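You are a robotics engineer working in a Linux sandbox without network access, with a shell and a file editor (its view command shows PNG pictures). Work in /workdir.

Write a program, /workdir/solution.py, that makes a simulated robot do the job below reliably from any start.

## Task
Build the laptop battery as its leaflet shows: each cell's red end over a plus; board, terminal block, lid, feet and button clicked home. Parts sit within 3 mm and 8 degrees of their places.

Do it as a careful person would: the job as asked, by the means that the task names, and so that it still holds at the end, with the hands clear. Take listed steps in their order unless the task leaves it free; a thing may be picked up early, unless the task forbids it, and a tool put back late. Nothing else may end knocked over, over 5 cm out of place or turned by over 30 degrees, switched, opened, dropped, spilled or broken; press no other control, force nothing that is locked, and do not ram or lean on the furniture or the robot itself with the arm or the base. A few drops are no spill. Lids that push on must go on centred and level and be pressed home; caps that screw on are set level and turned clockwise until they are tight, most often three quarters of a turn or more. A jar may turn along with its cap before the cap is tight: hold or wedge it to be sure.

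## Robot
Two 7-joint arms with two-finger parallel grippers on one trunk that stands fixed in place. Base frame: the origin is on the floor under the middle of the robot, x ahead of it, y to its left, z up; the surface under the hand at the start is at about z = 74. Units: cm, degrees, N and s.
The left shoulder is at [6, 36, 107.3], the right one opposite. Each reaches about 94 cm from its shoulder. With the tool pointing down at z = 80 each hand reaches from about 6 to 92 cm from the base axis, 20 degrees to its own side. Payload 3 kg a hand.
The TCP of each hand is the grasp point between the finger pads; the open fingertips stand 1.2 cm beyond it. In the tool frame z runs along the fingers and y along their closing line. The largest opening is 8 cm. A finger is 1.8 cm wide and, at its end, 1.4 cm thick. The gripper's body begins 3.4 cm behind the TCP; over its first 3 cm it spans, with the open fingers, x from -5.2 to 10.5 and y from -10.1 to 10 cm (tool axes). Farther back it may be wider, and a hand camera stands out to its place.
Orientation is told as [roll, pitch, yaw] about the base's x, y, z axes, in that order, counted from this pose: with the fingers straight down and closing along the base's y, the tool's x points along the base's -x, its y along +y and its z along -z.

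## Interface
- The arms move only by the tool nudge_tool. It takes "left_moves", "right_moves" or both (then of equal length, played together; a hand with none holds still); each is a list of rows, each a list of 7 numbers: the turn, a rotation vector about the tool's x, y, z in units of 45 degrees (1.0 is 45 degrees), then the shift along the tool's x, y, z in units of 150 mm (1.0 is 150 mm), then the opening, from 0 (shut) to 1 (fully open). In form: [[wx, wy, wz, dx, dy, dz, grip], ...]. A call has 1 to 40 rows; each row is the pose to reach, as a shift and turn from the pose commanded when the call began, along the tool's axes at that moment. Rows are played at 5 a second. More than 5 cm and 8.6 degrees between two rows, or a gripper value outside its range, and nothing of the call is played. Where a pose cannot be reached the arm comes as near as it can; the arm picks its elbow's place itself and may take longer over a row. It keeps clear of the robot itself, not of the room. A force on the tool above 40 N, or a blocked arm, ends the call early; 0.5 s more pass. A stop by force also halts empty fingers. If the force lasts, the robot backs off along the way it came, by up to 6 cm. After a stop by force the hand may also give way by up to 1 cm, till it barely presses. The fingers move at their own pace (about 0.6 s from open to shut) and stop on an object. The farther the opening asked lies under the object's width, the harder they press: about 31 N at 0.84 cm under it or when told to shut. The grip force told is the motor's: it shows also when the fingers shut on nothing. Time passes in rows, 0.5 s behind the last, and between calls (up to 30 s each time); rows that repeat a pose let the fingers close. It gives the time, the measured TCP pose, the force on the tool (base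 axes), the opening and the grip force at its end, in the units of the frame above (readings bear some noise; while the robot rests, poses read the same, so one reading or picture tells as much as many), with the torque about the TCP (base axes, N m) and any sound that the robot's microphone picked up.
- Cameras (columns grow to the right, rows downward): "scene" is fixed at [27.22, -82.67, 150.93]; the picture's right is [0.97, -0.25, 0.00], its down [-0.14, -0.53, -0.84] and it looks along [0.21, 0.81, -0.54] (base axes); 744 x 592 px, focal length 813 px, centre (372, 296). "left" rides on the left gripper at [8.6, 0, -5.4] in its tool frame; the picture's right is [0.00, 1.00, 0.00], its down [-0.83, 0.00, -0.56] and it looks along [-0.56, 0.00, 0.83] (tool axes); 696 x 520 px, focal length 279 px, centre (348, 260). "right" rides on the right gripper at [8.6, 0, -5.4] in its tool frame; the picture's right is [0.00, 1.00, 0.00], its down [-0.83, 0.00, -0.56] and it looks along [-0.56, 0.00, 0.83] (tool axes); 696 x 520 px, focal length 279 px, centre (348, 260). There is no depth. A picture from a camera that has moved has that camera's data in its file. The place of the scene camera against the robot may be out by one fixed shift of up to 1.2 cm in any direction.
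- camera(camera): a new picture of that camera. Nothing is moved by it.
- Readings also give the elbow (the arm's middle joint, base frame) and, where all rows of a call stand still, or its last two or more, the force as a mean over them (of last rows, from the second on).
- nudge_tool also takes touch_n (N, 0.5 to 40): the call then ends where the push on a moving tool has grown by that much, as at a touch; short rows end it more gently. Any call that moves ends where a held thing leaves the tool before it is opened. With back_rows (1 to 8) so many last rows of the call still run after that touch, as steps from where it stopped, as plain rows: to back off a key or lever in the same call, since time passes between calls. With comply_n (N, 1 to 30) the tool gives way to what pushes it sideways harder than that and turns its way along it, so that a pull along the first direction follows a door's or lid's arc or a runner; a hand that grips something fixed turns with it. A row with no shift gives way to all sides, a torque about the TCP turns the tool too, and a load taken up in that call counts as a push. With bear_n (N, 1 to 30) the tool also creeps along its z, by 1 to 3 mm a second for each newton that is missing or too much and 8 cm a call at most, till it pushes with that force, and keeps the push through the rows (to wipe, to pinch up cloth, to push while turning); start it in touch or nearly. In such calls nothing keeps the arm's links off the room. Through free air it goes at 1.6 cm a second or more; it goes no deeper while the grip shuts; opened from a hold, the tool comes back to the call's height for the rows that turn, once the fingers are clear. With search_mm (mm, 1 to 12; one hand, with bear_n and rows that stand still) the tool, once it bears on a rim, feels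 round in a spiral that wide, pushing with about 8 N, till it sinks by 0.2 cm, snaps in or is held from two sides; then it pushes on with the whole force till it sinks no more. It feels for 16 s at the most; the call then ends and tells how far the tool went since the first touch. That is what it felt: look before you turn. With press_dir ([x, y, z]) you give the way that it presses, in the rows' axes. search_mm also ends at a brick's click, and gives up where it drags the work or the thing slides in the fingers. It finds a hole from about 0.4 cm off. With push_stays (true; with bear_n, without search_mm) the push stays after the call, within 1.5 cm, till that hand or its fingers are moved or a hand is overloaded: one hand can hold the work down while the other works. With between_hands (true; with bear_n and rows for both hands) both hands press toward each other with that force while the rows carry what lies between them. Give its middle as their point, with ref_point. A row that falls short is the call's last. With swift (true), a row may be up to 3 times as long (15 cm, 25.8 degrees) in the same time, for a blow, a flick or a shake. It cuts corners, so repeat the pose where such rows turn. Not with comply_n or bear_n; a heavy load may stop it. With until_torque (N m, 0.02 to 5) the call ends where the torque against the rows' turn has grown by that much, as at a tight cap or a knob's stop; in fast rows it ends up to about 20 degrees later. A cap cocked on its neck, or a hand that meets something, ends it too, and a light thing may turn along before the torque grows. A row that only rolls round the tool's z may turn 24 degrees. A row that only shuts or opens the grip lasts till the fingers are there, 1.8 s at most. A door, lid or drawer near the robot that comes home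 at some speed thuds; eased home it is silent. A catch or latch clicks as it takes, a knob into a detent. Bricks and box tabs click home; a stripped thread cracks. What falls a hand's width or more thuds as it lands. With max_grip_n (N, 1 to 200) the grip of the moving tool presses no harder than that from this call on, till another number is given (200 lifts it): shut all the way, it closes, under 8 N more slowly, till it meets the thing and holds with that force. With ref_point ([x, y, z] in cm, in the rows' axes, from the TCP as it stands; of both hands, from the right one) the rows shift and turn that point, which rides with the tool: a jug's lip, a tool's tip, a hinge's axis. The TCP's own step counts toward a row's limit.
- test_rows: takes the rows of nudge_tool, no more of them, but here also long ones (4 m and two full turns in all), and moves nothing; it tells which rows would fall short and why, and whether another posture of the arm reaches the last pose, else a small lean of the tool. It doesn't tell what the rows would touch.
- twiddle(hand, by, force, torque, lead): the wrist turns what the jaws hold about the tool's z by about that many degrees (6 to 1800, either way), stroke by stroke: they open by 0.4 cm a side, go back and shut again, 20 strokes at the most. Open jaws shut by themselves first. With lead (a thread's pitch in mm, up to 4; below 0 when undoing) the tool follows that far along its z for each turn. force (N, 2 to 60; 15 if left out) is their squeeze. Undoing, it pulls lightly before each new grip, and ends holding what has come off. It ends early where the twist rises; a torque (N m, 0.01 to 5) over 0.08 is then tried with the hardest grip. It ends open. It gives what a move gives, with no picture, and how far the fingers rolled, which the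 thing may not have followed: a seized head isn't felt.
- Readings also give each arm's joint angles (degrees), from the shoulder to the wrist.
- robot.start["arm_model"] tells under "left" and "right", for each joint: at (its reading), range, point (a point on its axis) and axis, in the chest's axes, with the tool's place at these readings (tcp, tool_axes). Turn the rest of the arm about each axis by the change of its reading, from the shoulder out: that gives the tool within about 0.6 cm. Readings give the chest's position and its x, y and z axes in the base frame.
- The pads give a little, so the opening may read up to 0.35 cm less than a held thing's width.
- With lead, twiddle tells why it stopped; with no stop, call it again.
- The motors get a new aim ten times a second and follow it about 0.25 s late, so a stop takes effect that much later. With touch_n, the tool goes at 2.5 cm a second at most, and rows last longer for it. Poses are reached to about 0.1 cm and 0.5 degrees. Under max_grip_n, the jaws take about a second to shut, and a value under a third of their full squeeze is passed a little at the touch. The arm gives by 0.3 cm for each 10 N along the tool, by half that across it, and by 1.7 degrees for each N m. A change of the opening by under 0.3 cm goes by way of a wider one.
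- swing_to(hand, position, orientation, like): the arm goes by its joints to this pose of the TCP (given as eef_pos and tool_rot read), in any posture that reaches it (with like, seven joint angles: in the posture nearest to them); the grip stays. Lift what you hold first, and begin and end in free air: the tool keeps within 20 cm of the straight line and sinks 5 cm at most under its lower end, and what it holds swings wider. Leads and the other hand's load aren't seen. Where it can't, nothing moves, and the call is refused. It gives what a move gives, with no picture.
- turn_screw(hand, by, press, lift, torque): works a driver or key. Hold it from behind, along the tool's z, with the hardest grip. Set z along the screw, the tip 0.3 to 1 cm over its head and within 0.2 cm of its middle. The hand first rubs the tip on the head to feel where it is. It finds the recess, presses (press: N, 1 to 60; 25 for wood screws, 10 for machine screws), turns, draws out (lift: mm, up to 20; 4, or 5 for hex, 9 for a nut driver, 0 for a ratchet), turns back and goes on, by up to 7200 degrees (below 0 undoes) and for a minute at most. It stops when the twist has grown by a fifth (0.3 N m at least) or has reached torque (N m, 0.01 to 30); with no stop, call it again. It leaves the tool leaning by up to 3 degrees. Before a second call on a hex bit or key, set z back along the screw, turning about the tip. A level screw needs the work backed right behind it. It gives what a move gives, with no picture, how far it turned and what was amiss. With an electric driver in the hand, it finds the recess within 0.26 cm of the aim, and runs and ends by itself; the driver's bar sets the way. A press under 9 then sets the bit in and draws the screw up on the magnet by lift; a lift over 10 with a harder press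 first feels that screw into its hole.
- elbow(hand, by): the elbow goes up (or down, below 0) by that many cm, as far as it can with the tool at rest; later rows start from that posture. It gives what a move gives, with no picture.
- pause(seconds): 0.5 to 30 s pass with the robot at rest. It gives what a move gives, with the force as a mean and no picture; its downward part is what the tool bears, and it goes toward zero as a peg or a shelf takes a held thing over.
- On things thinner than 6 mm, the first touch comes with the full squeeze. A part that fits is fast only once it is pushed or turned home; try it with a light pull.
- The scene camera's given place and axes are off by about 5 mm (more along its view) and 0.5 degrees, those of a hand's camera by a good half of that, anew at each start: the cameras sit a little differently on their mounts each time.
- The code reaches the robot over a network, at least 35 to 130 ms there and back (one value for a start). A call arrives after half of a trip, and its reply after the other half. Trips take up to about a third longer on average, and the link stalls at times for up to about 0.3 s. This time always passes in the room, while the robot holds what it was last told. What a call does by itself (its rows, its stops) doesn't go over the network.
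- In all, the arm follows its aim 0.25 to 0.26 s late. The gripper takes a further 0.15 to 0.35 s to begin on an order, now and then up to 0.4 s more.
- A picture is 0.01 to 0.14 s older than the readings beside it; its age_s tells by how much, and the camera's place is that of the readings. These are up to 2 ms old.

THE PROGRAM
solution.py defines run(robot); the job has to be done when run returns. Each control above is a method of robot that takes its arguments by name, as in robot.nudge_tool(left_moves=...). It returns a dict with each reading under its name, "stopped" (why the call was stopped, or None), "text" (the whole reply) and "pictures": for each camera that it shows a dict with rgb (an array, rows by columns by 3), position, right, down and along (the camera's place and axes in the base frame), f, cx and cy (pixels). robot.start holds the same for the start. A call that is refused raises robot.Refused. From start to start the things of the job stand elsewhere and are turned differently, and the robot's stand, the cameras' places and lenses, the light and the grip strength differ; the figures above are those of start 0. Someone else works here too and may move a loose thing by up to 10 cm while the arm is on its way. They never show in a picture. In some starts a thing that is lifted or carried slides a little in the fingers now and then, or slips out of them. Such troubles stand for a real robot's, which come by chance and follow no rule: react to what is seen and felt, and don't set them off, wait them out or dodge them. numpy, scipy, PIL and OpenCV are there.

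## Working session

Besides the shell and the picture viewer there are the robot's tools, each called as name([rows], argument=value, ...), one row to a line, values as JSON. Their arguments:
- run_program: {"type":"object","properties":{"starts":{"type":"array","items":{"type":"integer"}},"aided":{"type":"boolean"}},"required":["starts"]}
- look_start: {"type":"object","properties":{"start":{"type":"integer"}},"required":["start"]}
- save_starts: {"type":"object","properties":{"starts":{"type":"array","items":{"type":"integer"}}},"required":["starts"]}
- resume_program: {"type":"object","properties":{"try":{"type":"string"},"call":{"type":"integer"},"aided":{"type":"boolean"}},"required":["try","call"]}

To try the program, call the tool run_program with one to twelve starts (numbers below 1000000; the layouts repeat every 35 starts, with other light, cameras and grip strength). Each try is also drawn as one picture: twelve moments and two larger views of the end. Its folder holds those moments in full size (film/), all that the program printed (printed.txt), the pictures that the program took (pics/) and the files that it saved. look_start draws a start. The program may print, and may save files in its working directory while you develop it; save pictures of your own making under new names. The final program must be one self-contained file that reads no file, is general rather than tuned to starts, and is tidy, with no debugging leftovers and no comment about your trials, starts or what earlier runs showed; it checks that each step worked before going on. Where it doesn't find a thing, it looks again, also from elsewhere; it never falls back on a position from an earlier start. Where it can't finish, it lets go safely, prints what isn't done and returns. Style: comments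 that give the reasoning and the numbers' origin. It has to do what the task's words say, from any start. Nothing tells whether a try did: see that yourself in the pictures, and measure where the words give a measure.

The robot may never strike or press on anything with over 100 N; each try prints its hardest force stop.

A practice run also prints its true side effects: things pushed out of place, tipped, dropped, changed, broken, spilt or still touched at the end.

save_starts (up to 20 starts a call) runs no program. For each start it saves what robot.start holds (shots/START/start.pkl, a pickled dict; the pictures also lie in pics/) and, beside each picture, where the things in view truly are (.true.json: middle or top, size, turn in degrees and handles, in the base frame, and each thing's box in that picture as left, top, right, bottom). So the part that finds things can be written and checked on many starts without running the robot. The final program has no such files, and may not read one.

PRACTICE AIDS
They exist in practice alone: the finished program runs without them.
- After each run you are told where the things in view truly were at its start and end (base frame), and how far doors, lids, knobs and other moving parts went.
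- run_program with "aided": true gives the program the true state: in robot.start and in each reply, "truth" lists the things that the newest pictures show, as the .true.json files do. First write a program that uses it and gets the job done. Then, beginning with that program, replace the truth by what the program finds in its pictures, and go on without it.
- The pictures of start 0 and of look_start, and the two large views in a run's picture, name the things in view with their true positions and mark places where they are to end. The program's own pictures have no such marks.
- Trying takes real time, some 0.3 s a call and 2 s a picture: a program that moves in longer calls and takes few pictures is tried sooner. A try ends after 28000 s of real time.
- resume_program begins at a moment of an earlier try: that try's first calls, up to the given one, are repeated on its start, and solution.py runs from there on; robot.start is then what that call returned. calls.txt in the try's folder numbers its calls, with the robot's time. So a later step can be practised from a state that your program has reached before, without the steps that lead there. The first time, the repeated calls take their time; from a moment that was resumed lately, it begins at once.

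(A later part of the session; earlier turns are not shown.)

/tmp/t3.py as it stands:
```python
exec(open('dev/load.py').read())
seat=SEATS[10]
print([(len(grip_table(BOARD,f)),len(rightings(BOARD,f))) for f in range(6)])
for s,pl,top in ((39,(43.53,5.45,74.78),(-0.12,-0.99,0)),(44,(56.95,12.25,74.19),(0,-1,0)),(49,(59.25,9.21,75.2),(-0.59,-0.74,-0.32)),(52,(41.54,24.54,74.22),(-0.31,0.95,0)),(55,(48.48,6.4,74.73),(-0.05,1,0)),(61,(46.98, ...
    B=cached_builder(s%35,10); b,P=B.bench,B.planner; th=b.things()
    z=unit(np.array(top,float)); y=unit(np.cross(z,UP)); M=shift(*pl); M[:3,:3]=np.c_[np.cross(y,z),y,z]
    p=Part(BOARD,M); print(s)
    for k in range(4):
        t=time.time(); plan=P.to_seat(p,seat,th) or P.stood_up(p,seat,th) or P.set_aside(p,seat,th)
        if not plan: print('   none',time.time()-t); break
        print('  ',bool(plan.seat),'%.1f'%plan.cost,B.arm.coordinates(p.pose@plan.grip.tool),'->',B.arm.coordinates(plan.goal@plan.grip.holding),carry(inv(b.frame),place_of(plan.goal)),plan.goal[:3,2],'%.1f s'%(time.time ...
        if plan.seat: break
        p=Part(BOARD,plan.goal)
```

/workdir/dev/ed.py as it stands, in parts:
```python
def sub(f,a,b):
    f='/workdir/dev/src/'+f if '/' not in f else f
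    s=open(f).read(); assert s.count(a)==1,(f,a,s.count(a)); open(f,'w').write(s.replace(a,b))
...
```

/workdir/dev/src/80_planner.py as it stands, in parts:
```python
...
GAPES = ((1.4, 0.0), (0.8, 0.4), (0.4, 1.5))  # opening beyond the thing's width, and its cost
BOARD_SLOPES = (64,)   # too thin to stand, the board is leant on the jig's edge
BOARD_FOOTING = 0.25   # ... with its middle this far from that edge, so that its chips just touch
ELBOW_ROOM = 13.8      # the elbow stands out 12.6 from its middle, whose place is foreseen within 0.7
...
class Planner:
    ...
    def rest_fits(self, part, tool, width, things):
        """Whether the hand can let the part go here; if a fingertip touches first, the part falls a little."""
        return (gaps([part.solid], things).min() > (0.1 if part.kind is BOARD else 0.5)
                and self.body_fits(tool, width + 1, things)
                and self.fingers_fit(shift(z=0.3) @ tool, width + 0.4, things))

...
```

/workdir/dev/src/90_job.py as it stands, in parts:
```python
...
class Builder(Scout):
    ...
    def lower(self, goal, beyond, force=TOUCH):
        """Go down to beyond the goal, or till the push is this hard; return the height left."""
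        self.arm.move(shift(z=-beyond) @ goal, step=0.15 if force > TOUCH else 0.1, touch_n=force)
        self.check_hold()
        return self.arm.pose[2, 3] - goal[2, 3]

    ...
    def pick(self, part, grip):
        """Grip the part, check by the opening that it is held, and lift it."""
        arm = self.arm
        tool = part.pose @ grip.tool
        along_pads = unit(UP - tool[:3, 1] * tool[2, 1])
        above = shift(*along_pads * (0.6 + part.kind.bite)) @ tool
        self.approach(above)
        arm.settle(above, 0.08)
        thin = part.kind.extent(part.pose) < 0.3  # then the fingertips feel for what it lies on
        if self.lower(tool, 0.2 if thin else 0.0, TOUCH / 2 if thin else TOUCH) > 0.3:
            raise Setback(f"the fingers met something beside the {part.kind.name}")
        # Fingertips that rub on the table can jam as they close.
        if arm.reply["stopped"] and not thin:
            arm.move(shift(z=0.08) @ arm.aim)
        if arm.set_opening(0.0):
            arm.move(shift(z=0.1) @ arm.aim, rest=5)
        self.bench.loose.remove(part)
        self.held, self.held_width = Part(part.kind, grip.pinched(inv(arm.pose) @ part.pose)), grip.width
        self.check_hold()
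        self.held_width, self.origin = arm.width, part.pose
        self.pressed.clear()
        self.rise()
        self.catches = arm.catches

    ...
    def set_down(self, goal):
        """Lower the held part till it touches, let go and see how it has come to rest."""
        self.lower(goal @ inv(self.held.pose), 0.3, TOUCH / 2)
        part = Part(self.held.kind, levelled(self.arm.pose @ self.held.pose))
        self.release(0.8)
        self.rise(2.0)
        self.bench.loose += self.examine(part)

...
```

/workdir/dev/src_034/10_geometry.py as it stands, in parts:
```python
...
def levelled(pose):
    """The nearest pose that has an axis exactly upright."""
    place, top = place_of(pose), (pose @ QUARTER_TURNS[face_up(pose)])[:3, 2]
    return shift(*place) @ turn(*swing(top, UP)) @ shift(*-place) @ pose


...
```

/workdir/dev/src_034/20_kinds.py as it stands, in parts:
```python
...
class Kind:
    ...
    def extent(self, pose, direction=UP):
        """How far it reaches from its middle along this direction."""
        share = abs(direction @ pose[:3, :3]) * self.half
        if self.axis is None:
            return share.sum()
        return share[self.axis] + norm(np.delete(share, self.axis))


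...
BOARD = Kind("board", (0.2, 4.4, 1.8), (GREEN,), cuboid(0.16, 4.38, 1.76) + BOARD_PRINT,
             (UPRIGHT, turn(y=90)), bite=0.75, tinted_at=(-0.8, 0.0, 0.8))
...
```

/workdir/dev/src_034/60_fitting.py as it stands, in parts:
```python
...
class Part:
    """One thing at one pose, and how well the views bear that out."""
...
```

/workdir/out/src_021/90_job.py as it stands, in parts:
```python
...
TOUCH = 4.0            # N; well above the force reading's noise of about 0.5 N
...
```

```bash
cd /workdir && export OMP_NUM_THREADS=1 && cat > /tmp/e.py <<'E'
exec(open('dev/ed.py').read())
sub('80_planner.py',"BOARD_SLOPES = (64,)   #","BOARD_SLOPES = (76,)   #")
sub('80_planner.py',"BOARD_FOOTING = 0.25","BOARD_FOOTING = 0.15")
sub('80_planner.py',"(0.1 if part.kind is BOARD else 0.5)","(0 if part.kind is BOARD else 0.5)")
sub('90_job.py',"thin = part.kind.extent(part.pose) < 0.3","thin = part.kind.extent(levelled(part.pose)) < 0.3")
sub('90_job.py',"""        self.lower(goal @ inv(self.held.pose), 0.3, TOUCH / 2)
        part = Part(self.held.kind, levelled(self.arm.pose @ self.held.pose))
""","""        self.lower(goal @ inv(self.held.pose), 0.3, TOUCH / 2)
        part = Part(self.held.kind, self.arm.pose @ self.held.pose)
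""")
E
python /tmp/e.py; python /tmp/t3.py | sed 's/  */ /g'; ./mk /tmp/bt.py
```

```text
[(1872, 0), (1872, 252), (1872, 252), (1872, 11), (1872, 11), (1872, 630)]
39
 False 0.5 [ 43.53 5.45 76.02 -0. 0. 0. -186.91] -> [ 43.57 -6.3 75.3 -0. 0. 0. -126.91] [21.85 -5.14 0.1 ] [ 0.8 -0.6 0. ] 0.3 s
 False 4.1 [ 43.89 -6.54 75.53 -0. -31. 0. -216.91] -> [ 48.71 -1.53 75.59 -0. 45. 0. -89.97] [15.75 -0. 0.9 ] [-0. 0.24 0.97] 0.0 s
 True 0.2 [ 48.71 0.13 76.21 -0. -14. 0. -89.97] -> [ 48.71 5.19 77.35 -0. -0. 0. -89.97] [10.36 0. 2. ] [0. 0. 1.] 0.0 s
44
 False 0.0 [ 56.95 12.25 75.37 -0. -0. 0. -180. ] -> [ 57.17 -6.9 75.27 -0. 0. 0. -90. ] [27.46 -6.53 0.1 ] [ 1. -0. 0.] 0.1 s
 False 4.7 [ 57.76 -6.9 75.56 0. -31. 0. -180. ] -> [ 63.7 3.53 75.82 0. 45. 0. -90. ] [15.75 -0. 0.9 ] [0. 0.24 0.97] 0.0 s
 True 0.3 [ 63.7 5.14 76.24 -0. -14. 0. -90. ] -> [ 63.7 10.2 77.38 0. 0. 0. -90. ] [10.36 -0. 2. ] [0. 0. 1.] 0.0 s
49
 False 1.3 [ 58.57 9.27 76.38 -18.68 -0. 0. -218.57] -> [ 58.35 -2.98 75.27 -0. -0. 0. -128.57] [23.06 -5.02 0.1 ] [ 0.78 -0.62 0. ] 0.3 s
 False 4.1 [ 59.01 -2.77 75.5 0. -31. 0. -218.57] -> [ 63.72 3.45 75.57 -0. 45. 0. -89.98] [15.75 0. 0.9 ] [-0. 0.24 0.97] 0.0 s
 True 0.2 [ 63.72 5.12 76.18 -0. -14. 0. -89.98] -> [ 63.72 10.17 77.32 0. -0. 0. -89.98] [10.36 0. 2. ] [0. 0. 1.] 0.0 s
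52
 False 4.8 [39.46 23.86 75.5 -0. 7. 0. 18.07] -> [ 44.92 13.84 75.35 0. 7. 0. -41.93] [23.18 -2.11 0.1 ] [0.67 0.74 0. ] 0.7 s
 False 4.2 [ 46.84 12.7 75.51 -0. -25. 0. -131.93] -> [ 48.67 18.51 75.65 -0. 51. 0. -90.12] [15.75 0. 0.9 ] [0. 0.24 0.97] 0.0 s
 True 0.3 [ 48.68 20.14 76.22 0. -14. 0. -90.12] -> [ 48.69 25.19 77.36 -0. 0. 0. -90.12] [10.36 0. 2. ] [0. 0. 1.] 0.0 s
55
 False 4.2 [ 48.46 6.84 76.17 -0. -25. 0. -87.14] -> [ 58.74 -1.48 75.64 0. 51. 0. -89.87] [15.75 0. 0.9 ] [-0. 0.24 0.97] 0.0 s
 True 0.2 [ 58.74 0.15 76.21 -0. -14. 0. -89.87] -> [ 58.73 5.2 77.35 -0. 0. 0. -89.87] [10.36 0. 2. ] [0. 0. 1.] 0.0 s
61
 False 4.1 [ 46.99 9.36 76.19 -0. -31. 0. -91.15] -> [ 58.72 -1.54 75.64 0. 45. 0. -89.97] [15.75 -0. 0.9 ] [-0. 0.24 0.97] 0.0 s
 True 0.2 [ 58.72 0.13 76.25 -0. -14. 0. -89.97] -> [ 58.72 5.18 77.39 -0. -0. 0. -89.97] [10.36 0. 2. ] [0. 0. 1.] 0.0 s
41
 False 4.2 [ 62.39 5.05 77.56 -0. 51. 0. -91.72] -> [ 57.66 7.54 75.57 0. -25. 0. -0.04] [ 8. -4.75 0.9 ] [ 0.24 -0. 0.97] 0.1 s
 True 0.8 [59.23 7.54 76.27 -0. 7. 0. -0.04] -> [ 63.7 5.25 77.4 0. -7. 0. -90.04] [10.36 0. 2. ] [0. 0. 1.] 0.0 s
```

```bash
cd /workdir && ls && ls dev dev/src && wc -l dev/src/*.py && cat mk mkfinal bl && cat dev/boardtest.py && head -c 1500 /tmp/bt.py
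```

```text
bl
dev
lg
mk
mkfinal
out
pics
runs
shots
solution.py
start0
dev:
base.py
benches.py
boardtest.py
cases.py
check.py
collect.py
ed.py
final_031.py
flip.py
geo.py
harness.py
heights.py
inject.py
inside.py
load.py
montage.py
moved.py
moves.py
pics.py
rolls.py
short.py
show.py
slides.py
slips.py
src
src_013
src_025
src_028
src_029
src_031
src_034
stats.py
sum.py
t_alley.py
t_board.py
t_btn.py
t_cal.py
t_chart.py
t_col.py
t_cover.py
t_dim.py
t_edge.py
t_edges.py
t_elbow.py
t_elbow2.py
t_end.py
t_explore.py
t_face.py
t_false.py
t_fit0.py
t_flat.py
t_ghost.py
t_guess.py
t_held.py
t_ik.py
t_lid.py
t_map.py
t_mark.py
t_mem.py
t_one.py
t_plan.py
t_room.py
t_sec.py
t_size.py
t_slid.py
t_top.py
t_tray.py
t_why.py
t_why2.py
x_topple.py

dev/src:
10_geometry.py
20_kinds.py
30_arm.py
40_views.py
50_tray.py
60_fitting.py
65_search.py
70_bench.py
80_planner.py
85_hand.py
90_job.py
   132 dev/src/10_geometry.py
   185 dev/src/20_kinds.py
   229 dev/src/30_arm.py
   137 dev/src/40_views.py
    89 dev/src/50_tray.py
   147 dev/src/60_fitting.py
   164 dev/src/65_search.py
   278 dev/src/70_bench.py
   430 dev/src/80_planner.py
   193 dev/src/85_hand.py
   333 dev/src/90_job.py
  2317 total
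#!/bin/sh
cd /workdir; cat dev/src/*.py $1 dev/harness.py > solution.py; python -m pyflakes solution.py 2>/dev/null; python -c "import ast;ast.parse(open('solution.py').read())"
#!/bin/sh
cd /workdir; cat dev/src/*.py | grep -v '^ *dbg(' > ${1:-solution.py}; python -m pyflakes ${1:-solution.py} 2>/dev/null; python -c "import ast;ast.parse(open('${1:-solution.py}').read())"
#!/bin/sh
# bl RUN START [lines]: the board's story
sed -n '/INJECT board/,$p' runs/$1_start$2/log.txt | grep -E "^(PLAN|EXAMINED board|PRINT|INJECT|HELD|LOWERED)" | sed -e 's/  */ /g' -e 's/Looking again, as//' -e 's/-0\. /0 /g' -e 's/ 0\. / 0 /g' -e 's/EXAMINED board/EX/' -e 's/PLAN board/PL/' | cut -c1-105 | head -${3:-14}


# ---- practice only: drops the board again and again ----
def _bbuild(self):
    seat = SEATS[10]; rng = np.random.default_rng(int(abs(self.camera.table_tone[0]) * 1e6) % 100000); drops = [0]
    pick = Builder.pick; plan = Builder.plan; last = []
    def bplan(s, seat):
        last[:] = [plan(s, seat)]; return last[0]
    def bpick(s, part, grip):
        _INJ['left'] = None
        _pick(s, part, grip)
        if last[0].seat and drops[0] < ROUNDS:
            drops[0] += 1; s.measure_held(s.look()); print('drop', drops[0], SPY.n); _INJ['left'] = ('board', rng.random())
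    Builder.pick, Builder.plan = bpick, bplan
    for _ in range(6 + 5 * ROUNDS):
        if seat in self.bench.built or self.searches > 1: break
        try:
            if self.mishap is not None: self.recover()
            else: self.step(seat)
        except (Setback, self.robot.Refused) as trouble:
            if 'left the tool)' not in str(trouble): print(f"Looking again, as {trouble}.")
            if self.mishap is None: self.mishap = place_of(self.arm.pose)
    print('BOARD IN' if seat in self.bench.built else 'FAILED')
    SEATS[:] = []
ROUNDS = 2
Builder.build = _bbuild


# ---- practice only: lets parts fall on purpose to exercise the recovery ----
_INJ = dict(rng=None, left=None, dropped={})
_P = {'contact plate': 0.25, 'cell': 0.2, 'board': 0.5, 'terminal block': 0.5, 'lid': 0.4, 'foot': 0.3, 'button': 0.5}
_pick, _play, _head = Builder.pick, Arm.play, Builder.head_for
def _ipick(self, part, grip):
    if _INJ['rng'] is None: _INJ['rng'] = np.random.default_rng(int(abs(self.camera.table_tone[0]) * 1e6) % 100000)
    r = _INJ['rng']; _INJ['left'] = None
    _pick(self, part, grip)
    if r.random() < _P[part.kind.name] * 0.3 ** _INJ['dropped'].get(part.kind.name, 0): _INJ['left'] = (part.kind.name, r.random())
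def _iplay(self, poses, trust=0.4, **options):
    if _INJ['left'] is None or options or self.opening > 0: return _play(self, poses, trust, **options)
    name, share = _INJ['left']; _INJ['left'] = None
    _INJ['dropped'][name] = _INJ['dropped'].get(name, 0) + 1
    k = int(share * (len(poses) - 2)); rows = self.rows(poses[:k + 1])['left_moves']
    rows += [list(rows[-1])]
    for row in rows[-3:]: row[6] = min(1.0, (self.width + 0.6) / 8)
    dbg('INJECT', name, share)
    self.robot.nudge_tool(left_moves=rows)
    self.reply = self.robot.nudge_tool(left_moves=[[0.0] * 7] * 2)
    self.aim = self.pose
    return 'the held thing left the tool'
Builder.pick, Arm.play = _ipick, _iplay


# ---- practice only: drops the board again and again ----
def _bbuild(self):
    seat = SEATS[10]; rng = np.random.default_rng(int(abs(self.camera.t
```

```bash
cd /workdir && diff -ru dev/src_034 dev/src
```

```text
diff -ru dev/src_034/80_planner.py dev/src/80_planner.py
--- dev/src_034/80_planner.py	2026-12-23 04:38:09.219692611 +0000
+++ dev/src/80_planner.py	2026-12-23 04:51:43.293454704 +0000
@@ -12,6 +12,8 @@
 PITCHES = (*both_ways(7, 13, 19, 25), -31, 33, 42, 51)  # beyond these the hand meets the table
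 SHARES = both_ways(0.13, 0.25, 0.36, 0.45)  # of a thing's length, off its middle
 GAPES = ((1.4, 0.0), (0.8, 0.4), (0.4, 1.5))  # opening beyond the thing's width, and its cost
+BOARD_SLOPES = (76,)   # too thin to stand, the board is leant on the jig's edge
+BOARD_FOOTING = 0.15   # ... with its middle this far from that edge, so that its chips just touch
 ELBOW_ROOM = 13.8      # the elbow stands out 12.6 from its middle, whose place is foreseen within 0.7
 WRIST_ROOM = 7.5       # the wrist stands out 6 from its middle
 SWIVELS = (-20, -45, -65, -80, 0, 25)  # of the upper arm; first those that take the elbow off the wall
@@ -155,17 +157,17 @@
         # Over the table the hand can barely tip by 90 degrees. The thing falls the rest of the way,
         # safely so from a quarter of the lean at which it would topple back.
         lack = np.degrees(np.arctan2(kind.extent(posture), kind.extent(settled))) / 4
-        for angle in (90, 90 - lack):
+        for angle in BOARD_SLOPES if kind is BOARD else (90, 90 - lack):
             held = posture @ turn(*grip.closing * side * angle)
             tool = shift(z=kind.extent(held)) @ held @ grip.holding
             if lowest(body_boxes(tool)) > 0.11 and lowest(finger_boxes(tool, grip.width)) > 0.03:
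-                found.append((grip, held, settled))
+                found.append((grip, held, held if kind is BOARD else settled))
                 break
     return found
 
 
 def needs_righting(part):
-    return uprightness(part.kind, levelled(part.pose)) < 0.5 and part.kind is not BOARD
+    return uprightness(part.kind, levelled(part.pose)) < 0.5
 
 
 class Planner:
@@ -259,7 +261,7 @@
         return best
 
     def free_spots(self, part, things):
-        """Places on the bare table, roomy and in easy reach, the best first."""
+        """Frames on the bare table, roomy and in easy reach; first the best, and those that turn it least."""
         bench = self.bench
         spans = (bench.left + 20, bench.right), (bench.near + 7, 20)  # where the hand is free to turn
         spots = plane_grid(bench.frame, *spans, 1.5).reshape(-1, 3)
@@ -273,42 +275,61 @@
         for index in np.argsort(-worth):
             if room[index] > 0 and len(chosen) < 10 and all(norm(spots[index] - spot) > 4 for spot in chosen):
                 chosen.append(spots[index])
-        return chosen
+        yaw = yaw_of(part.pose @ QUARTER_TURNS[face_up(part.pose)])
+        return [shift(*spot) @ turn(z=yaw + change)
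+                for spot in chosen for change in sorted(range(-150, 181, 30), key=abs)]
+
+    def leaning_spots(self, board):
+        """Frames along the jig's edges, each turned so that the board's top points towards the jig."""
+        x, y, _ = self.bench.jig[1] + BOARD_FOOTING
+        facing = turn(z=-yaw_of(inv(QUARTER_TURNS[face_up(board.pose)]) @ turn(y=-90)))
+        edges = [turn(z=180) @ shift(-x), *(turn(z=90) @ shift(-y, along) for along in (-8, -4, 0, 4, 8))]
+        return [self.bench.frame @ edge @ facing for edge in edges]
 
     def rest_fits(self, part, tool, width, things):
         """Whether the hand can let the part go here; if a fingertip touches first, the part falls a little."""
-        return (gaps([part.solid], things).min() > 0.5 and self.body_fits(tool, width + 1, things)
+        return (gaps([part.solid], things).min() > (0 if part.kind is BOARD else 0.5)
+                and self.body_fits(tool, width + 1, things)
                 and self.fingers_fit(shift(z=0.3) @ tool, width + 0.4, things))
 
     def promising(self, part, seat, things):
         """Whether the job can go on once the part rests like this."""
         if part.kind is not seat.kind:
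             return True
-        if needs_righting(part):
+        if needs_righting(part) and part.kind is not BOARD:
             ways = rightings(part.kind, face_up(part.pose))
             return any(self.with_room(part, grip, things) for grip, *_ in ways)
-        return self.to_seat(part, seat, things) is not None
+        return bool(self.to_seat(part, seat, things) or self.stood_up(part, seat, things))
 
-    def to_table(self, part, seat, things):
-        """A plan that sets the part down where it can be gripped better, more upright if need be."""
-        kind, face = part.kind, face_up(part.pose)
-        posture, spots, hopeless = inv(QUARTER_TURNS[face]), self.free_spots(part, things), set()
-        yaws = yaw_of(part.pose @ inv(posture)) + np.array(sorted(range(-150, 181, 30), key=abs))
-        as_it_lies = [(grip, posture, posture) for grip in grip_table(kind, face)]
-        for ways in (rightings(kind, face) if needs_righting(part) else [], as_it_lies):
-            ways = ((self.with_room(part, grip, things), postures) for grip, *postures in ways)
-            for grip, postures in itertools.islice((way for way in ways if way[0]), 30):
-                options = [[shift(*spot + kind.extent(one) * UP) @ turn(z=yaw) @ one for one in postures]
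-                           for spot, yaw in itertools.product(spots, yaws)]
-                options.sort(key=lambda option: self.arm.strained(option[0] @ grip.holding))
-                for goal, settled in options:
-                    if (settled.tobytes() not in hopeless
-                            and self.rest_fits(Part(kind, goal), goal @ grip.holding, grip.width, things)):
-                        if self.promising(Part(kind, settled), seat, things):
-                            return Plan(part, grip, grip.cost, goal)
-                        hopeless.add(settled.tobytes())
+    def to_table(self, part, seat, things, ways, spots):
+        """The first plan that sets the part down, in one of these ways and spots, so that the job can go on."""
+        kind, hopeless = part.kind, set()
+        ways = ((self.with_room(part, grip, things), postures) for grip, *postures in ways)
+        for grip, postures in itertools.islice((way for way in ways if way[0]), 30):
+            options = [[spot @ shift(z=kind.extent(one)) @ one for one in postures] for spot in spots]
+            options.sort(key=lambda option: self.arm.strained(option[0] @ grip.holding))
+            for goal, settled in options:
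+                if (settled.tobytes() not in hopeless
+                        and self.rest_fits(Part(kind, goal), goal @ grip.holding, grip.width, things)):
+                    if self.promising(Part(kind, settled), seat, things):
+                        return Plan(part, grip, grip.cost, goal)
+                    hopeless.add(settled.tobytes())
         return None
 
+    def stood_up(self, part, seat, things):
+        """A plan that sets a fallen part down more upright."""
+        if not needs_righting(part):
+            return None
+        spots = self.leaning_spots(part) if part.kind is BOARD else self.free_spots(part, things)
+        return self.to_table(part, seat, things, rightings(part.kind, face_up(part.pose)), spots)
+
+    def set_aside(self, part, seat, things):
+        """A plan that sets the part down as it lies, where it can be gripped better."""
+        face = face_up(part.pose)
+        posture = inv(QUARTER_TURNS[face])
+        ways = [(grip, posture, posture) for grip in grip_table(part.kind, face)]
+        return self.to_table(part, seat, things, ways, self.free_spots(part, things))
+
     def drawn_out(self, part, _seat, things):
         """A plan that draws the part over the table, under the shut fingertips, to where it can be gripped."""
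         kind, face = part.kind, face_up(part.pose)
diff -ru dev/src_034/90_job.py dev/src/90_job.py
--- dev/src_034/90_job.py	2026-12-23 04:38:09.219732781 +0000
+++ dev/src/90_job.py	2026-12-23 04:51:43.293936585 +0000
@@ -71,7 +71,7 @@
         above = shift(*along_pads * (0.6 + part.kind.bite)) @ tool
         self.approach(above)
         arm.settle(above, 0.08)
-        thin = part.kind.extent(part.pose) < 0.3  # then the fingertips feel for what it lies on
+        thin = part.kind.extent(levelled(part.pose)) < 0.3  # then the fingertips feel for what it lies on
         if self.lower(tool, 0.2 if thin else 0.0, TOUCH / 2 if thin else TOUCH) > 0.3:
             raise Setback(f"the fingers met something beside the {part.kind.name}")
         # Fingertips that rub on the table can jam as they close.
@@ -191,7 +191,7 @@
     def set_down(self, goal):
         """Lower the held part till it touches, let go and see how it has come to rest."""
         self.lower(goal @ inv(self.held.pose), 0.3, TOUCH / 2)
-        part = Part(self.held.kind, levelled(self.arm.pose @ self.held.pose))
+        part = Part(self.held.kind, self.arm.pose @ self.held.pose)
         self.release(0.8)
         self.rise(2.0)
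         self.bench.loose += self.examine(part)
@@ -214,7 +214,7 @@
         bench, planner = self.bench, self.planner
         in_the_way = list(filter(bench.on_jig, bench.loose))
         mine = [part for part in bench.loose if part.kind is seat.kind]
-        ways = (planner.to_seat, planner.to_table, planner.drawn_out)
+        ways = (planner.to_seat, planner.stood_up, planner.set_aside, planner.drawn_out)
         for parts, way in itertools.product((in_the_way, mine), ways):
             plans = [way(part, seat, bench.things(but=[part])) for part in parts
                      if part in mine or way != planner.to_seat]
```

run_program(starts=[39,44,49,52,55,61], aided=true)

```text
start 39: the program ran to its end; ended at 413 s after 239 calls; force stops 0; side effects: none; picture: runs/036_start39/film.png
truly, at the start (base frame, cm): battery cell middle [38.6, 50.0, 74.9], turned 85.0 degrees; battery cell middle [28.9, 22.5, 74.9], turned -103.0 degrees; battery cell middle [28.6, 39.0, 74.9], turned 93.0 degrees; battery cell middle [69.5, 42.8, 74.9], turned 131.0 degrees; battery cell middle [51.6, 33.1, 74.9], turned 11.0 degrees; battery cell middle [61.8, 23.1, 74.9], turned 36.0 degrees; contact plate middle [40.8, -3.8, 74.9], turned -166.0 degrees; contact plate middle [31.7, 7.6, 74.9], turned -5.0 degrees; contact plate middle [38.8, 32.1, 74.9], turned -140.0 degrees; contact plate middle [28.7, 0.1, 74.9], turned 179.0 degrees; protection board middle [38.0, 8.3, 75.4], turned -91.0 degrees; terminal block middle [60.5, 30.4, 75.2], turned -111.0 degrees; battery lid middle [60.1, 2.7, 74.9], turned 95.0 degrees; battery foot middle [55.2, 24.0, 74.5], turned -106.0 degrees; battery foot middle [47.8, -13.9, 74.5], turned 173.0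 degrees; release button middle [53.5, -4.3, 74.6], turned -102.0 degrees
truly, at the end (base frame, cm): battery cell middle [28.9, 22.5, 74.9], turned -103.0 degrees; battery cell middle [51.6, 33.1, 74.9], turned 11.0 degrees; battery cell middle [61.8, 23.1, 74.9], turned 36.0 degrees; contact plate middle [40.8, -3.8, 74.9], turned -166.0 degrees; contact plate middle [31.7, 7.6, 74.9], turned -5.0 degrees; contact plate middle [38.8, 32.1, 74.9], turned -140.0 degrees; contact plate middle [28.7, 0.1, 74.9], turned 179.0 degrees; protection board middle [48.8, 3.6, 75.8], turned -90.0 degrees; terminal block middle [60.5, 30.4, 75.2], turned -111.0 degrees; battery lid middle [60.1, 2.7, 74.9], turned 95.0 degrees; battery foot middle [55.2, 24.0, 74.5], turned -106.0 degrees; battery foot middle [47.8, -13.9, 74.5], turned 173.0 degrees; release button middle [53.5, -4.3, 74.6], turned -102.0 degrees; cell rest middle [48.2, 40.0, 74.3], turned -90.0 degrees; battery shell middle [48.7, 15.5, 75.4], turned -90.0 degrees; slotted stand middle [38.1, 16.3, 74.6], turned -91.0 degrees
drop 1 52
drop 2 118
Looking again, as the board is not in the fingers.
Looking again, as the board is not in the fingers.
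Looking again, as there is no way to grip a board.
Looking again, as there is no way to grip a board.
Looking again, as there is no way to grip a board.
FAILED
The battery is built.

start 44: the program ran to its end; ended at 512 s after 329 calls; force stops 0; side effects: none; picture: runs/036_start44/film.png
truly, at the start (base frame, cm): battery cell middle [42.4, 25.9, 74.9], turned 66.0 degrees; battery cell middle [73.3, 34.6, 74.9], turned 161.0 degrees; battery cell middle [48.6, 42.5, 74.9], turned 154.0 degrees; battery cell middle [49.1, 54.0, 74.9], turned -13.0 degrees; battery cell middle [85.8, 45.0, 74.9], turned 148.0 degrees; battery cell middle [65.5, 44.8, 75.3], turned -160.0 degrees; contact plate middle [56.0, 8.6, 74.9], turned -31.0 degrees; contact plate middle [48.2, 35.4, 74.9], turned 148.0 degrees; contact plate middle [69.7, 47.9, 75.3], turned 89.0 degrees; contact plate middle [60.0, -4.6, 74.9], turned -125.0 degrees; protection board middle [51.2, 15.5, 75.4], turned -90.0 degrees; terminal block middle [55.1, 0.8, 75.2], turned -137.0 degrees; battery lid middle [77.9, 14.6, 74.9], turned -86.0 degrees; battery foot middle [71.1, 28.2, 74.5], turned -54.0 degrees; battery foot middle [65.3, -5.9, 74.5], turned 23.0 degrees; release button middle [46.0, 8.3, 74.6], turned -44.0 degrees
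truly, at the end (base frame, cm): battery cell middle [42.4, 25.9, 74.9], turned 66.0 degrees; battery cell middle [73.3, 34.6, 74.9], turned 161.0 degrees; battery cell middle [48.6, 42.5, 74.9], turned 154.0 degrees; battery cell middle [49.1, 54.0, 74.9], turned -13.0 degrees; battery cell middle [85.8, 45.0, 74.9], turned 148.0 degrees; battery cell middle [65.5, 44.8, 75.3], turned -160.0 degrees; contact plate middle [56.0, 8.6, 74.9], turned -31.0 degrees; contact plate middle [47.2, 36.1, 74.2], turned 146.0 degrees; contact plate middle [69.7, 47.9, 75.3], turned 89.0 degrees; contact plate middle [60.0, -4.6, 74.9], turned -125.0 degrees; protection board middle [63.6, 4.6, 74.7], turned 90.0 degrees; terminal block middle [55.1, 0.8, 75.2], turned -137.0 degrees; battery lid middle [77.9, 14.6, 74.9], turned -86.0 degrees; battery foot middle [71.1, 28.2, 74.5], turned -54.0 degrees; battery foot middle [65.3, -5.9, 74.5], turned 23.0 degrees; release button middle [46.0, 8.3, 74.6], turned -44.0 degrees
drop 1 54
Looking again, as the board is no longer where it was.
FAILED
The battery is built.

start 49: the program ran to its end; ended at 662 s after 434 calls; force stops 0; side effects: none; picture: runs/036_start49/film.png
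truly, at the start (base frame, cm): battery cell middle [57.8, 37.7, 74.9], turned 166.0 degrees; battery cell middle [74.1, 50.1, 75.2], turned -105.0 degrees; battery cell middle [43.8, 43.3, 74.9], turned 46.0 degrees; battery cell middle [65.2, 39.2, 75.5], turned -112.0 degrees; battery cell middle [51.7, 50.3, 75.2], turned 127.0 degrees; battery cell middle [57.9, 53.8, 74.9], turned -108.0 degrees; contact plate middle [80.6, 43.1, 74.9], turned 85.0 degrees; contact plate middle [63.6, 0.3, 74.9], turned -43.0 degrees; contact plate middle [72.4, 5.2, 74.9], turned 18.0 degrees; contact plate middle [56.2, 2.0, 74.9], turned 17.0 degrees; protection board middle [51.5, 16.2, 75.4], turned -96.0 degrees; terminal block middle [43.3, 15.8, 75.2], turned 110.0 degrees; battery lid middle [76.9, 24.6, 74.9], turned 99.0 degrees; battery foot middle [44.2, 1.5, 74.5], turned 151.0 degrees; battery foot middle [43.9, 7.0, 74.5], turned -52.0 degrees; release button middle [43.1, 23.2, 74.6], turned -173.0 degrees
truly, at the end (base frame, cm): battery cell middle [57.8, 37.7, 74.9], turned 166.0 degrees; battery cell middle [74.1, 50.1, 75.2], turned -105.0 degrees; battery cell middle [43.8, 43.3, 74.9], turned 46.0 degrees; battery cell middle [65.2, 39.2, 75.5], turned -112.0 degrees; battery cell middle [51.7, 50.3, 75.2], turned 127.0 degrees; battery cell middle [57.9, 53.8, 74.9], turned -108.0 degrees; contact plate middle [80.6, 43.1, 74.9], turned 85.0 degrees; contact plate middle [63.6, 0.3, 74.9], turned -43.0 degrees; contact plate middle [72.4, 5.2, 74.9], turned 18.0 degrees; contact plate middle [56.2, 2.0, 74.9], turned 17.0 degrees; protection board middle [63.5, 11.7, 76.0], turned 90.0 degrees; terminal block middle [43.3, 15.8, 75.2], turned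 110.0 degrees; battery lid middle [76.9, 24.6, 74.9], turned 99.0 degrees; battery foot middle [44.2, 1.5, 74.5], turned 151.0 degrees; battery foot middle [43.9, 7.0, 74.5], turned -52.0 degrees; release button middle [43.1, 23.2, 74.6], turned -173.0 degrees
drop 1 53
Looking again, as the hand did not arrive (stopped in row 5 (left hand): the held thing left the tool; the commanded pose is now the measured one).
Looking again, as the board is no longer where it was.
drop 2 237
Looking again, as the board is not in the fingers.
FAILED
The battery is built.

start 52: the program ran to its end; ended at 365 s after 220 calls; force stops 1, the hardest at 40 N; side effects: none; picture: runs/036_start52/film.png
truly, at the start (base frame, cm): battery cell middle [51.0, 71.8, 74.9], turned -169.0 degrees; battery cell middle [41.3, 53.8, 75.1], turned 132.0 degrees; battery cell middle [35.1, 60.5, 75.2], turned 6.0 degrees; battery cell middle [61.5, 70.0, 74.9], turned -53.0 degrees; battery cell middle [37.6, 67.9, 74.9], turned 11.0 degrees; battery cell middle [61.7, 57.8, 75.2], turned 35.0 degrees; contact plate middle [51.9, 54.8, 74.6], turned 90.0 degrees; contact plate middle [35.4, 17.5, 74.9], turned 160.0 degrees; contact plate middle [46.1, 13.0, 74.9], turned -57.0 degrees; contact plate middle [39.5, 12.5, 74.9], turned -151.0 degrees; protection board middle [39.0, 28.7, 75.4], turned -90.0 degrees; terminal block middle [30.1, 30.6, 75.2], turned 77.0 degrees; battery lid middle [59.5, 33.5, 74.9], turned 79.0 degrees; battery foot middle [44.0, 17.2, 74.5], turned 157.0 degrees; battery foot middle [53.3, 17.0, 74.5], turned -115.0 degrees; release button middle [31.9, 24.9, 74.6], turned 110.0 degrees
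truly, at the end (base frame, cm): battery cell middle [51.0, 71.8, 74.9], turned -169.0 degrees; battery cell middle [41.3, 53.8, 75.1], turned 132.0 degrees; battery cell middle [35.1, 60.5, 75.2], turned 6.0 degrees; battery cell middle [61.5, 70.0, 74.9], turned -53.0 degrees; battery cell middle [37.6, 67.9, 74.9], turned 11.0 degrees; battery cell middle [61.7, 57.8, 75.2], turned 35.0 degrees; contact plate middle [51.9, 54.8, 74.6], turned 90.0 degrees; contact plate middle [46.1, 13.0, 74.9], turned -57.0 degrees; contact plate middle [39.5, 12.5, 74.9], turned -151.0 degrees; protection board middle [52.9, 9.5, 74.2], turned -120.0 degrees; battery lid middle [59.5, 33.5, 74.9], turned 79.0 degrees; battery foot middle [44.0, 17.2, 74.5], turned 157.0 degrees; battery foot middle [53.3, 17.0, 74.5], turned -115.0 degrees; battery shell middle [48.7, 35.5, 75.4], turned -90.0 degrees; cell rest middle [48.2, 60.0, 74.3], turned -90.0 degrees; battery leaflet middle [78.9, 31.7, 87.3], turned -94.0 degrees
drop 1 53
Looking again, as the board is not in the fingers.
Looking again, as the board is not in the fingers.
Looking again, as the board is not in the fingers.
Looking again, as the fingertips did not come down on the board.
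Looking again, as the fingertips did not come down on the board.
Looking again, as the board is no longer where it was.
FAILED
The battery is built.

start 55: the program ran to its end; ended at 192 s after 125 calls; force stops 0; side effects: none; picture: runs/036_start55/film.png
truly, at the start (base frame, cm): battery cell middle [38.4, 26.4, 74.9], turned 94.0 degrees; battery cell middle [58.3, 49.8, 74.9], turned -116.0 degrees; battery cell middle [61.5, 39.3, 75.3], turned -93.0 degrees; battery cell middle [42.2, 48.3, 74.9], turned 76.0 degrees; battery cell middle [42.0, 38.9, 74.9], turned 26.0 degrees; battery cell middle [71.4, 37.1, 75.3], turned -18.0 degrees; contact plate middle [48.5, 27.8, 75.2], turned 30.0 degrees; contact plate middle [42.3, 30.6, 74.9], turned -8.0 degrees; contact plate middle [59.9, -5.4, 74.9], turned -70.0 degrees; contact plate middle [77.5, 26.8, 74.9], turned 173.0 degrees; protection board middle [46.4, 7.9, 75.4], turned -91.0 degrees; terminal block middle [39.0, 0.3, 75.2], turned 5.0 degrees; battery lid middle [69.2, 12.9, 74.9], turned -94.0 degrees; battery foot middle [54.4, -4.9, 74.5], turned -9.0 degrees; battery foot middle [37.8, 13.0, 74.5], turned 33.0 degrees; release button middle [50.9, -10.3, 74.6], turned -162.0 degrees
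truly, at the end (base frame, cm): battery cell middle [38.4, 26.4, 74.9], turned 94.0 degrees; battery cell middle [58.3, 49.8, 74.9], turned -116.0 degrees; battery cell middle [61.5, 39.3, 75.3], turned -93.0 degrees; battery cell middle [42.2, 48.3, 74.9], turned 76.0 degrees; battery cell middle [42.0, 38.9, 74.9], turned 26.0 degrees; battery cell middle [71.4, 37.1, 75.3], turned -18.0 degrees; contact plate middle [48.5, 27.8, 75.2], turned 30.0 degrees; contact plate middle [42.3, 30.6, 74.9], turned -8.0 degrees; contact plate middle [59.9, -5.4, 74.9], turned -70.0 degrees; contact plate middle [77.5, 26.8, 74.9], turned 173.0 degrees; protection board middle [58.7, 5.2, 76.0], turned -90.0 degrees; terminal block middle [39.0, 0.3, 75.2], turned 5.0 degrees; battery lid middle [69.2, 12.9, 74.9], turned -94.0 degrees; battery foot middle [54.4, -4.9, 74.5], turned -9.0 degrees; battery foot middle [37.8, 13.0, 74.5], turned 33.0 degrees; release button middle [50.9, -10.3, 74.6], turned -162.0 degrees
drop 1 53
Looking again, as the board is not in the fingers.
BOARD IN
The battery is built.

start 61: the program ran to its end; ended at 529 s after 379 calls; force stops 0; side effects: none; picture: runs/036_start61/film.png
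truly, at the start (base frame, cm): battery cell middle [43.3, 38.8, 75.2], turned 26.0 degrees; battery cell middle [50.6, 50.0, 74.9], turned 145.0 degrees; battery cell middle [56.6, 43.6, 75.2], turned -88.0 degrees; battery cell middle [38.1, 19.9, 74.9], turned 108.0 degrees; battery cell middle [74.1, 36.5, 74.9], turned 64.0 degrees; battery cell middle [66.8, 42.9, 75.3], turned 82.0 degrees; contact plate middle [40.3, 29.9, 74.9], turned -86.0 degrees; contact plate middle [45.4, 2.8, 74.9], turned -62.0 degrees; contact plate middle [47.6, 32.0, 74.9], turned -86.0 degrees; contact plate middle [56.9, -4.6, 74.9], turned -16.0 degrees; protection board middle [46.2, 10.5, 75.4], turned -90.0 degrees; terminal block middle [64.3, -7.9, 75.2], turned 63.0 degrees; battery lid middle [73.2, 14.1, 74.9], turned -92.0 degrees; battery foot middle [52.1, 25.5, 74.5], turned 30.0 degrees; battery foot middle [73.1, -8.8, 74.5], turned 19.0 degrees; release button middle [51.3, -2.1, 74.6], turned -3.0 degrees
truly, at the end (base frame, cm): battery cell middle [43.3, 38.8, 75.2], turned 26.0 degrees; battery cell middle [50.6, 50.0, 74.9], turned 145.0 degrees; battery cell middle [56.6, 43.6, 75.2], turned -88.0 degrees; battery cell middle [38.1, 19.9, 74.9], turned 108.0 degrees; battery cell middle [74.1, 36.5, 74.9], turned 64.0 degrees; battery cell middle [66.8, 42.9, 75.3], turned 82.0 degrees; contact plate middle [40.3, 29.9, 74.9], turned -86.0 degrees; contact plate middle [45.4, 2.8, 74.9], turned -62.0 degrees; contact plate middle [47.6, 32.0, 74.9], turned -86.0 degrees; contact plate middle [56.9, -4.6, 74.9], turned -16.0 degrees; protection board middle [54.0, 7.6, 74.8], turned 0.0 degrees; terminal block middle [64.3, -7.9, 75.2], turned 63.0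 degrees; battery lid middle [73.2, 14.1, 74.9], turned -92.0 degrees; battery foot middle [52.1, 25.5, 74.5], turned 30.0 degrees; battery foot middle [73.1, -8.8, 74.5], turned 19.0 degrees; release button middle [51.3, -2.1, 74.6], turned -3.0 degrees
drop 1 52
Looking again, as the board is no longer where it was.
FAILED
The battery is built.
```

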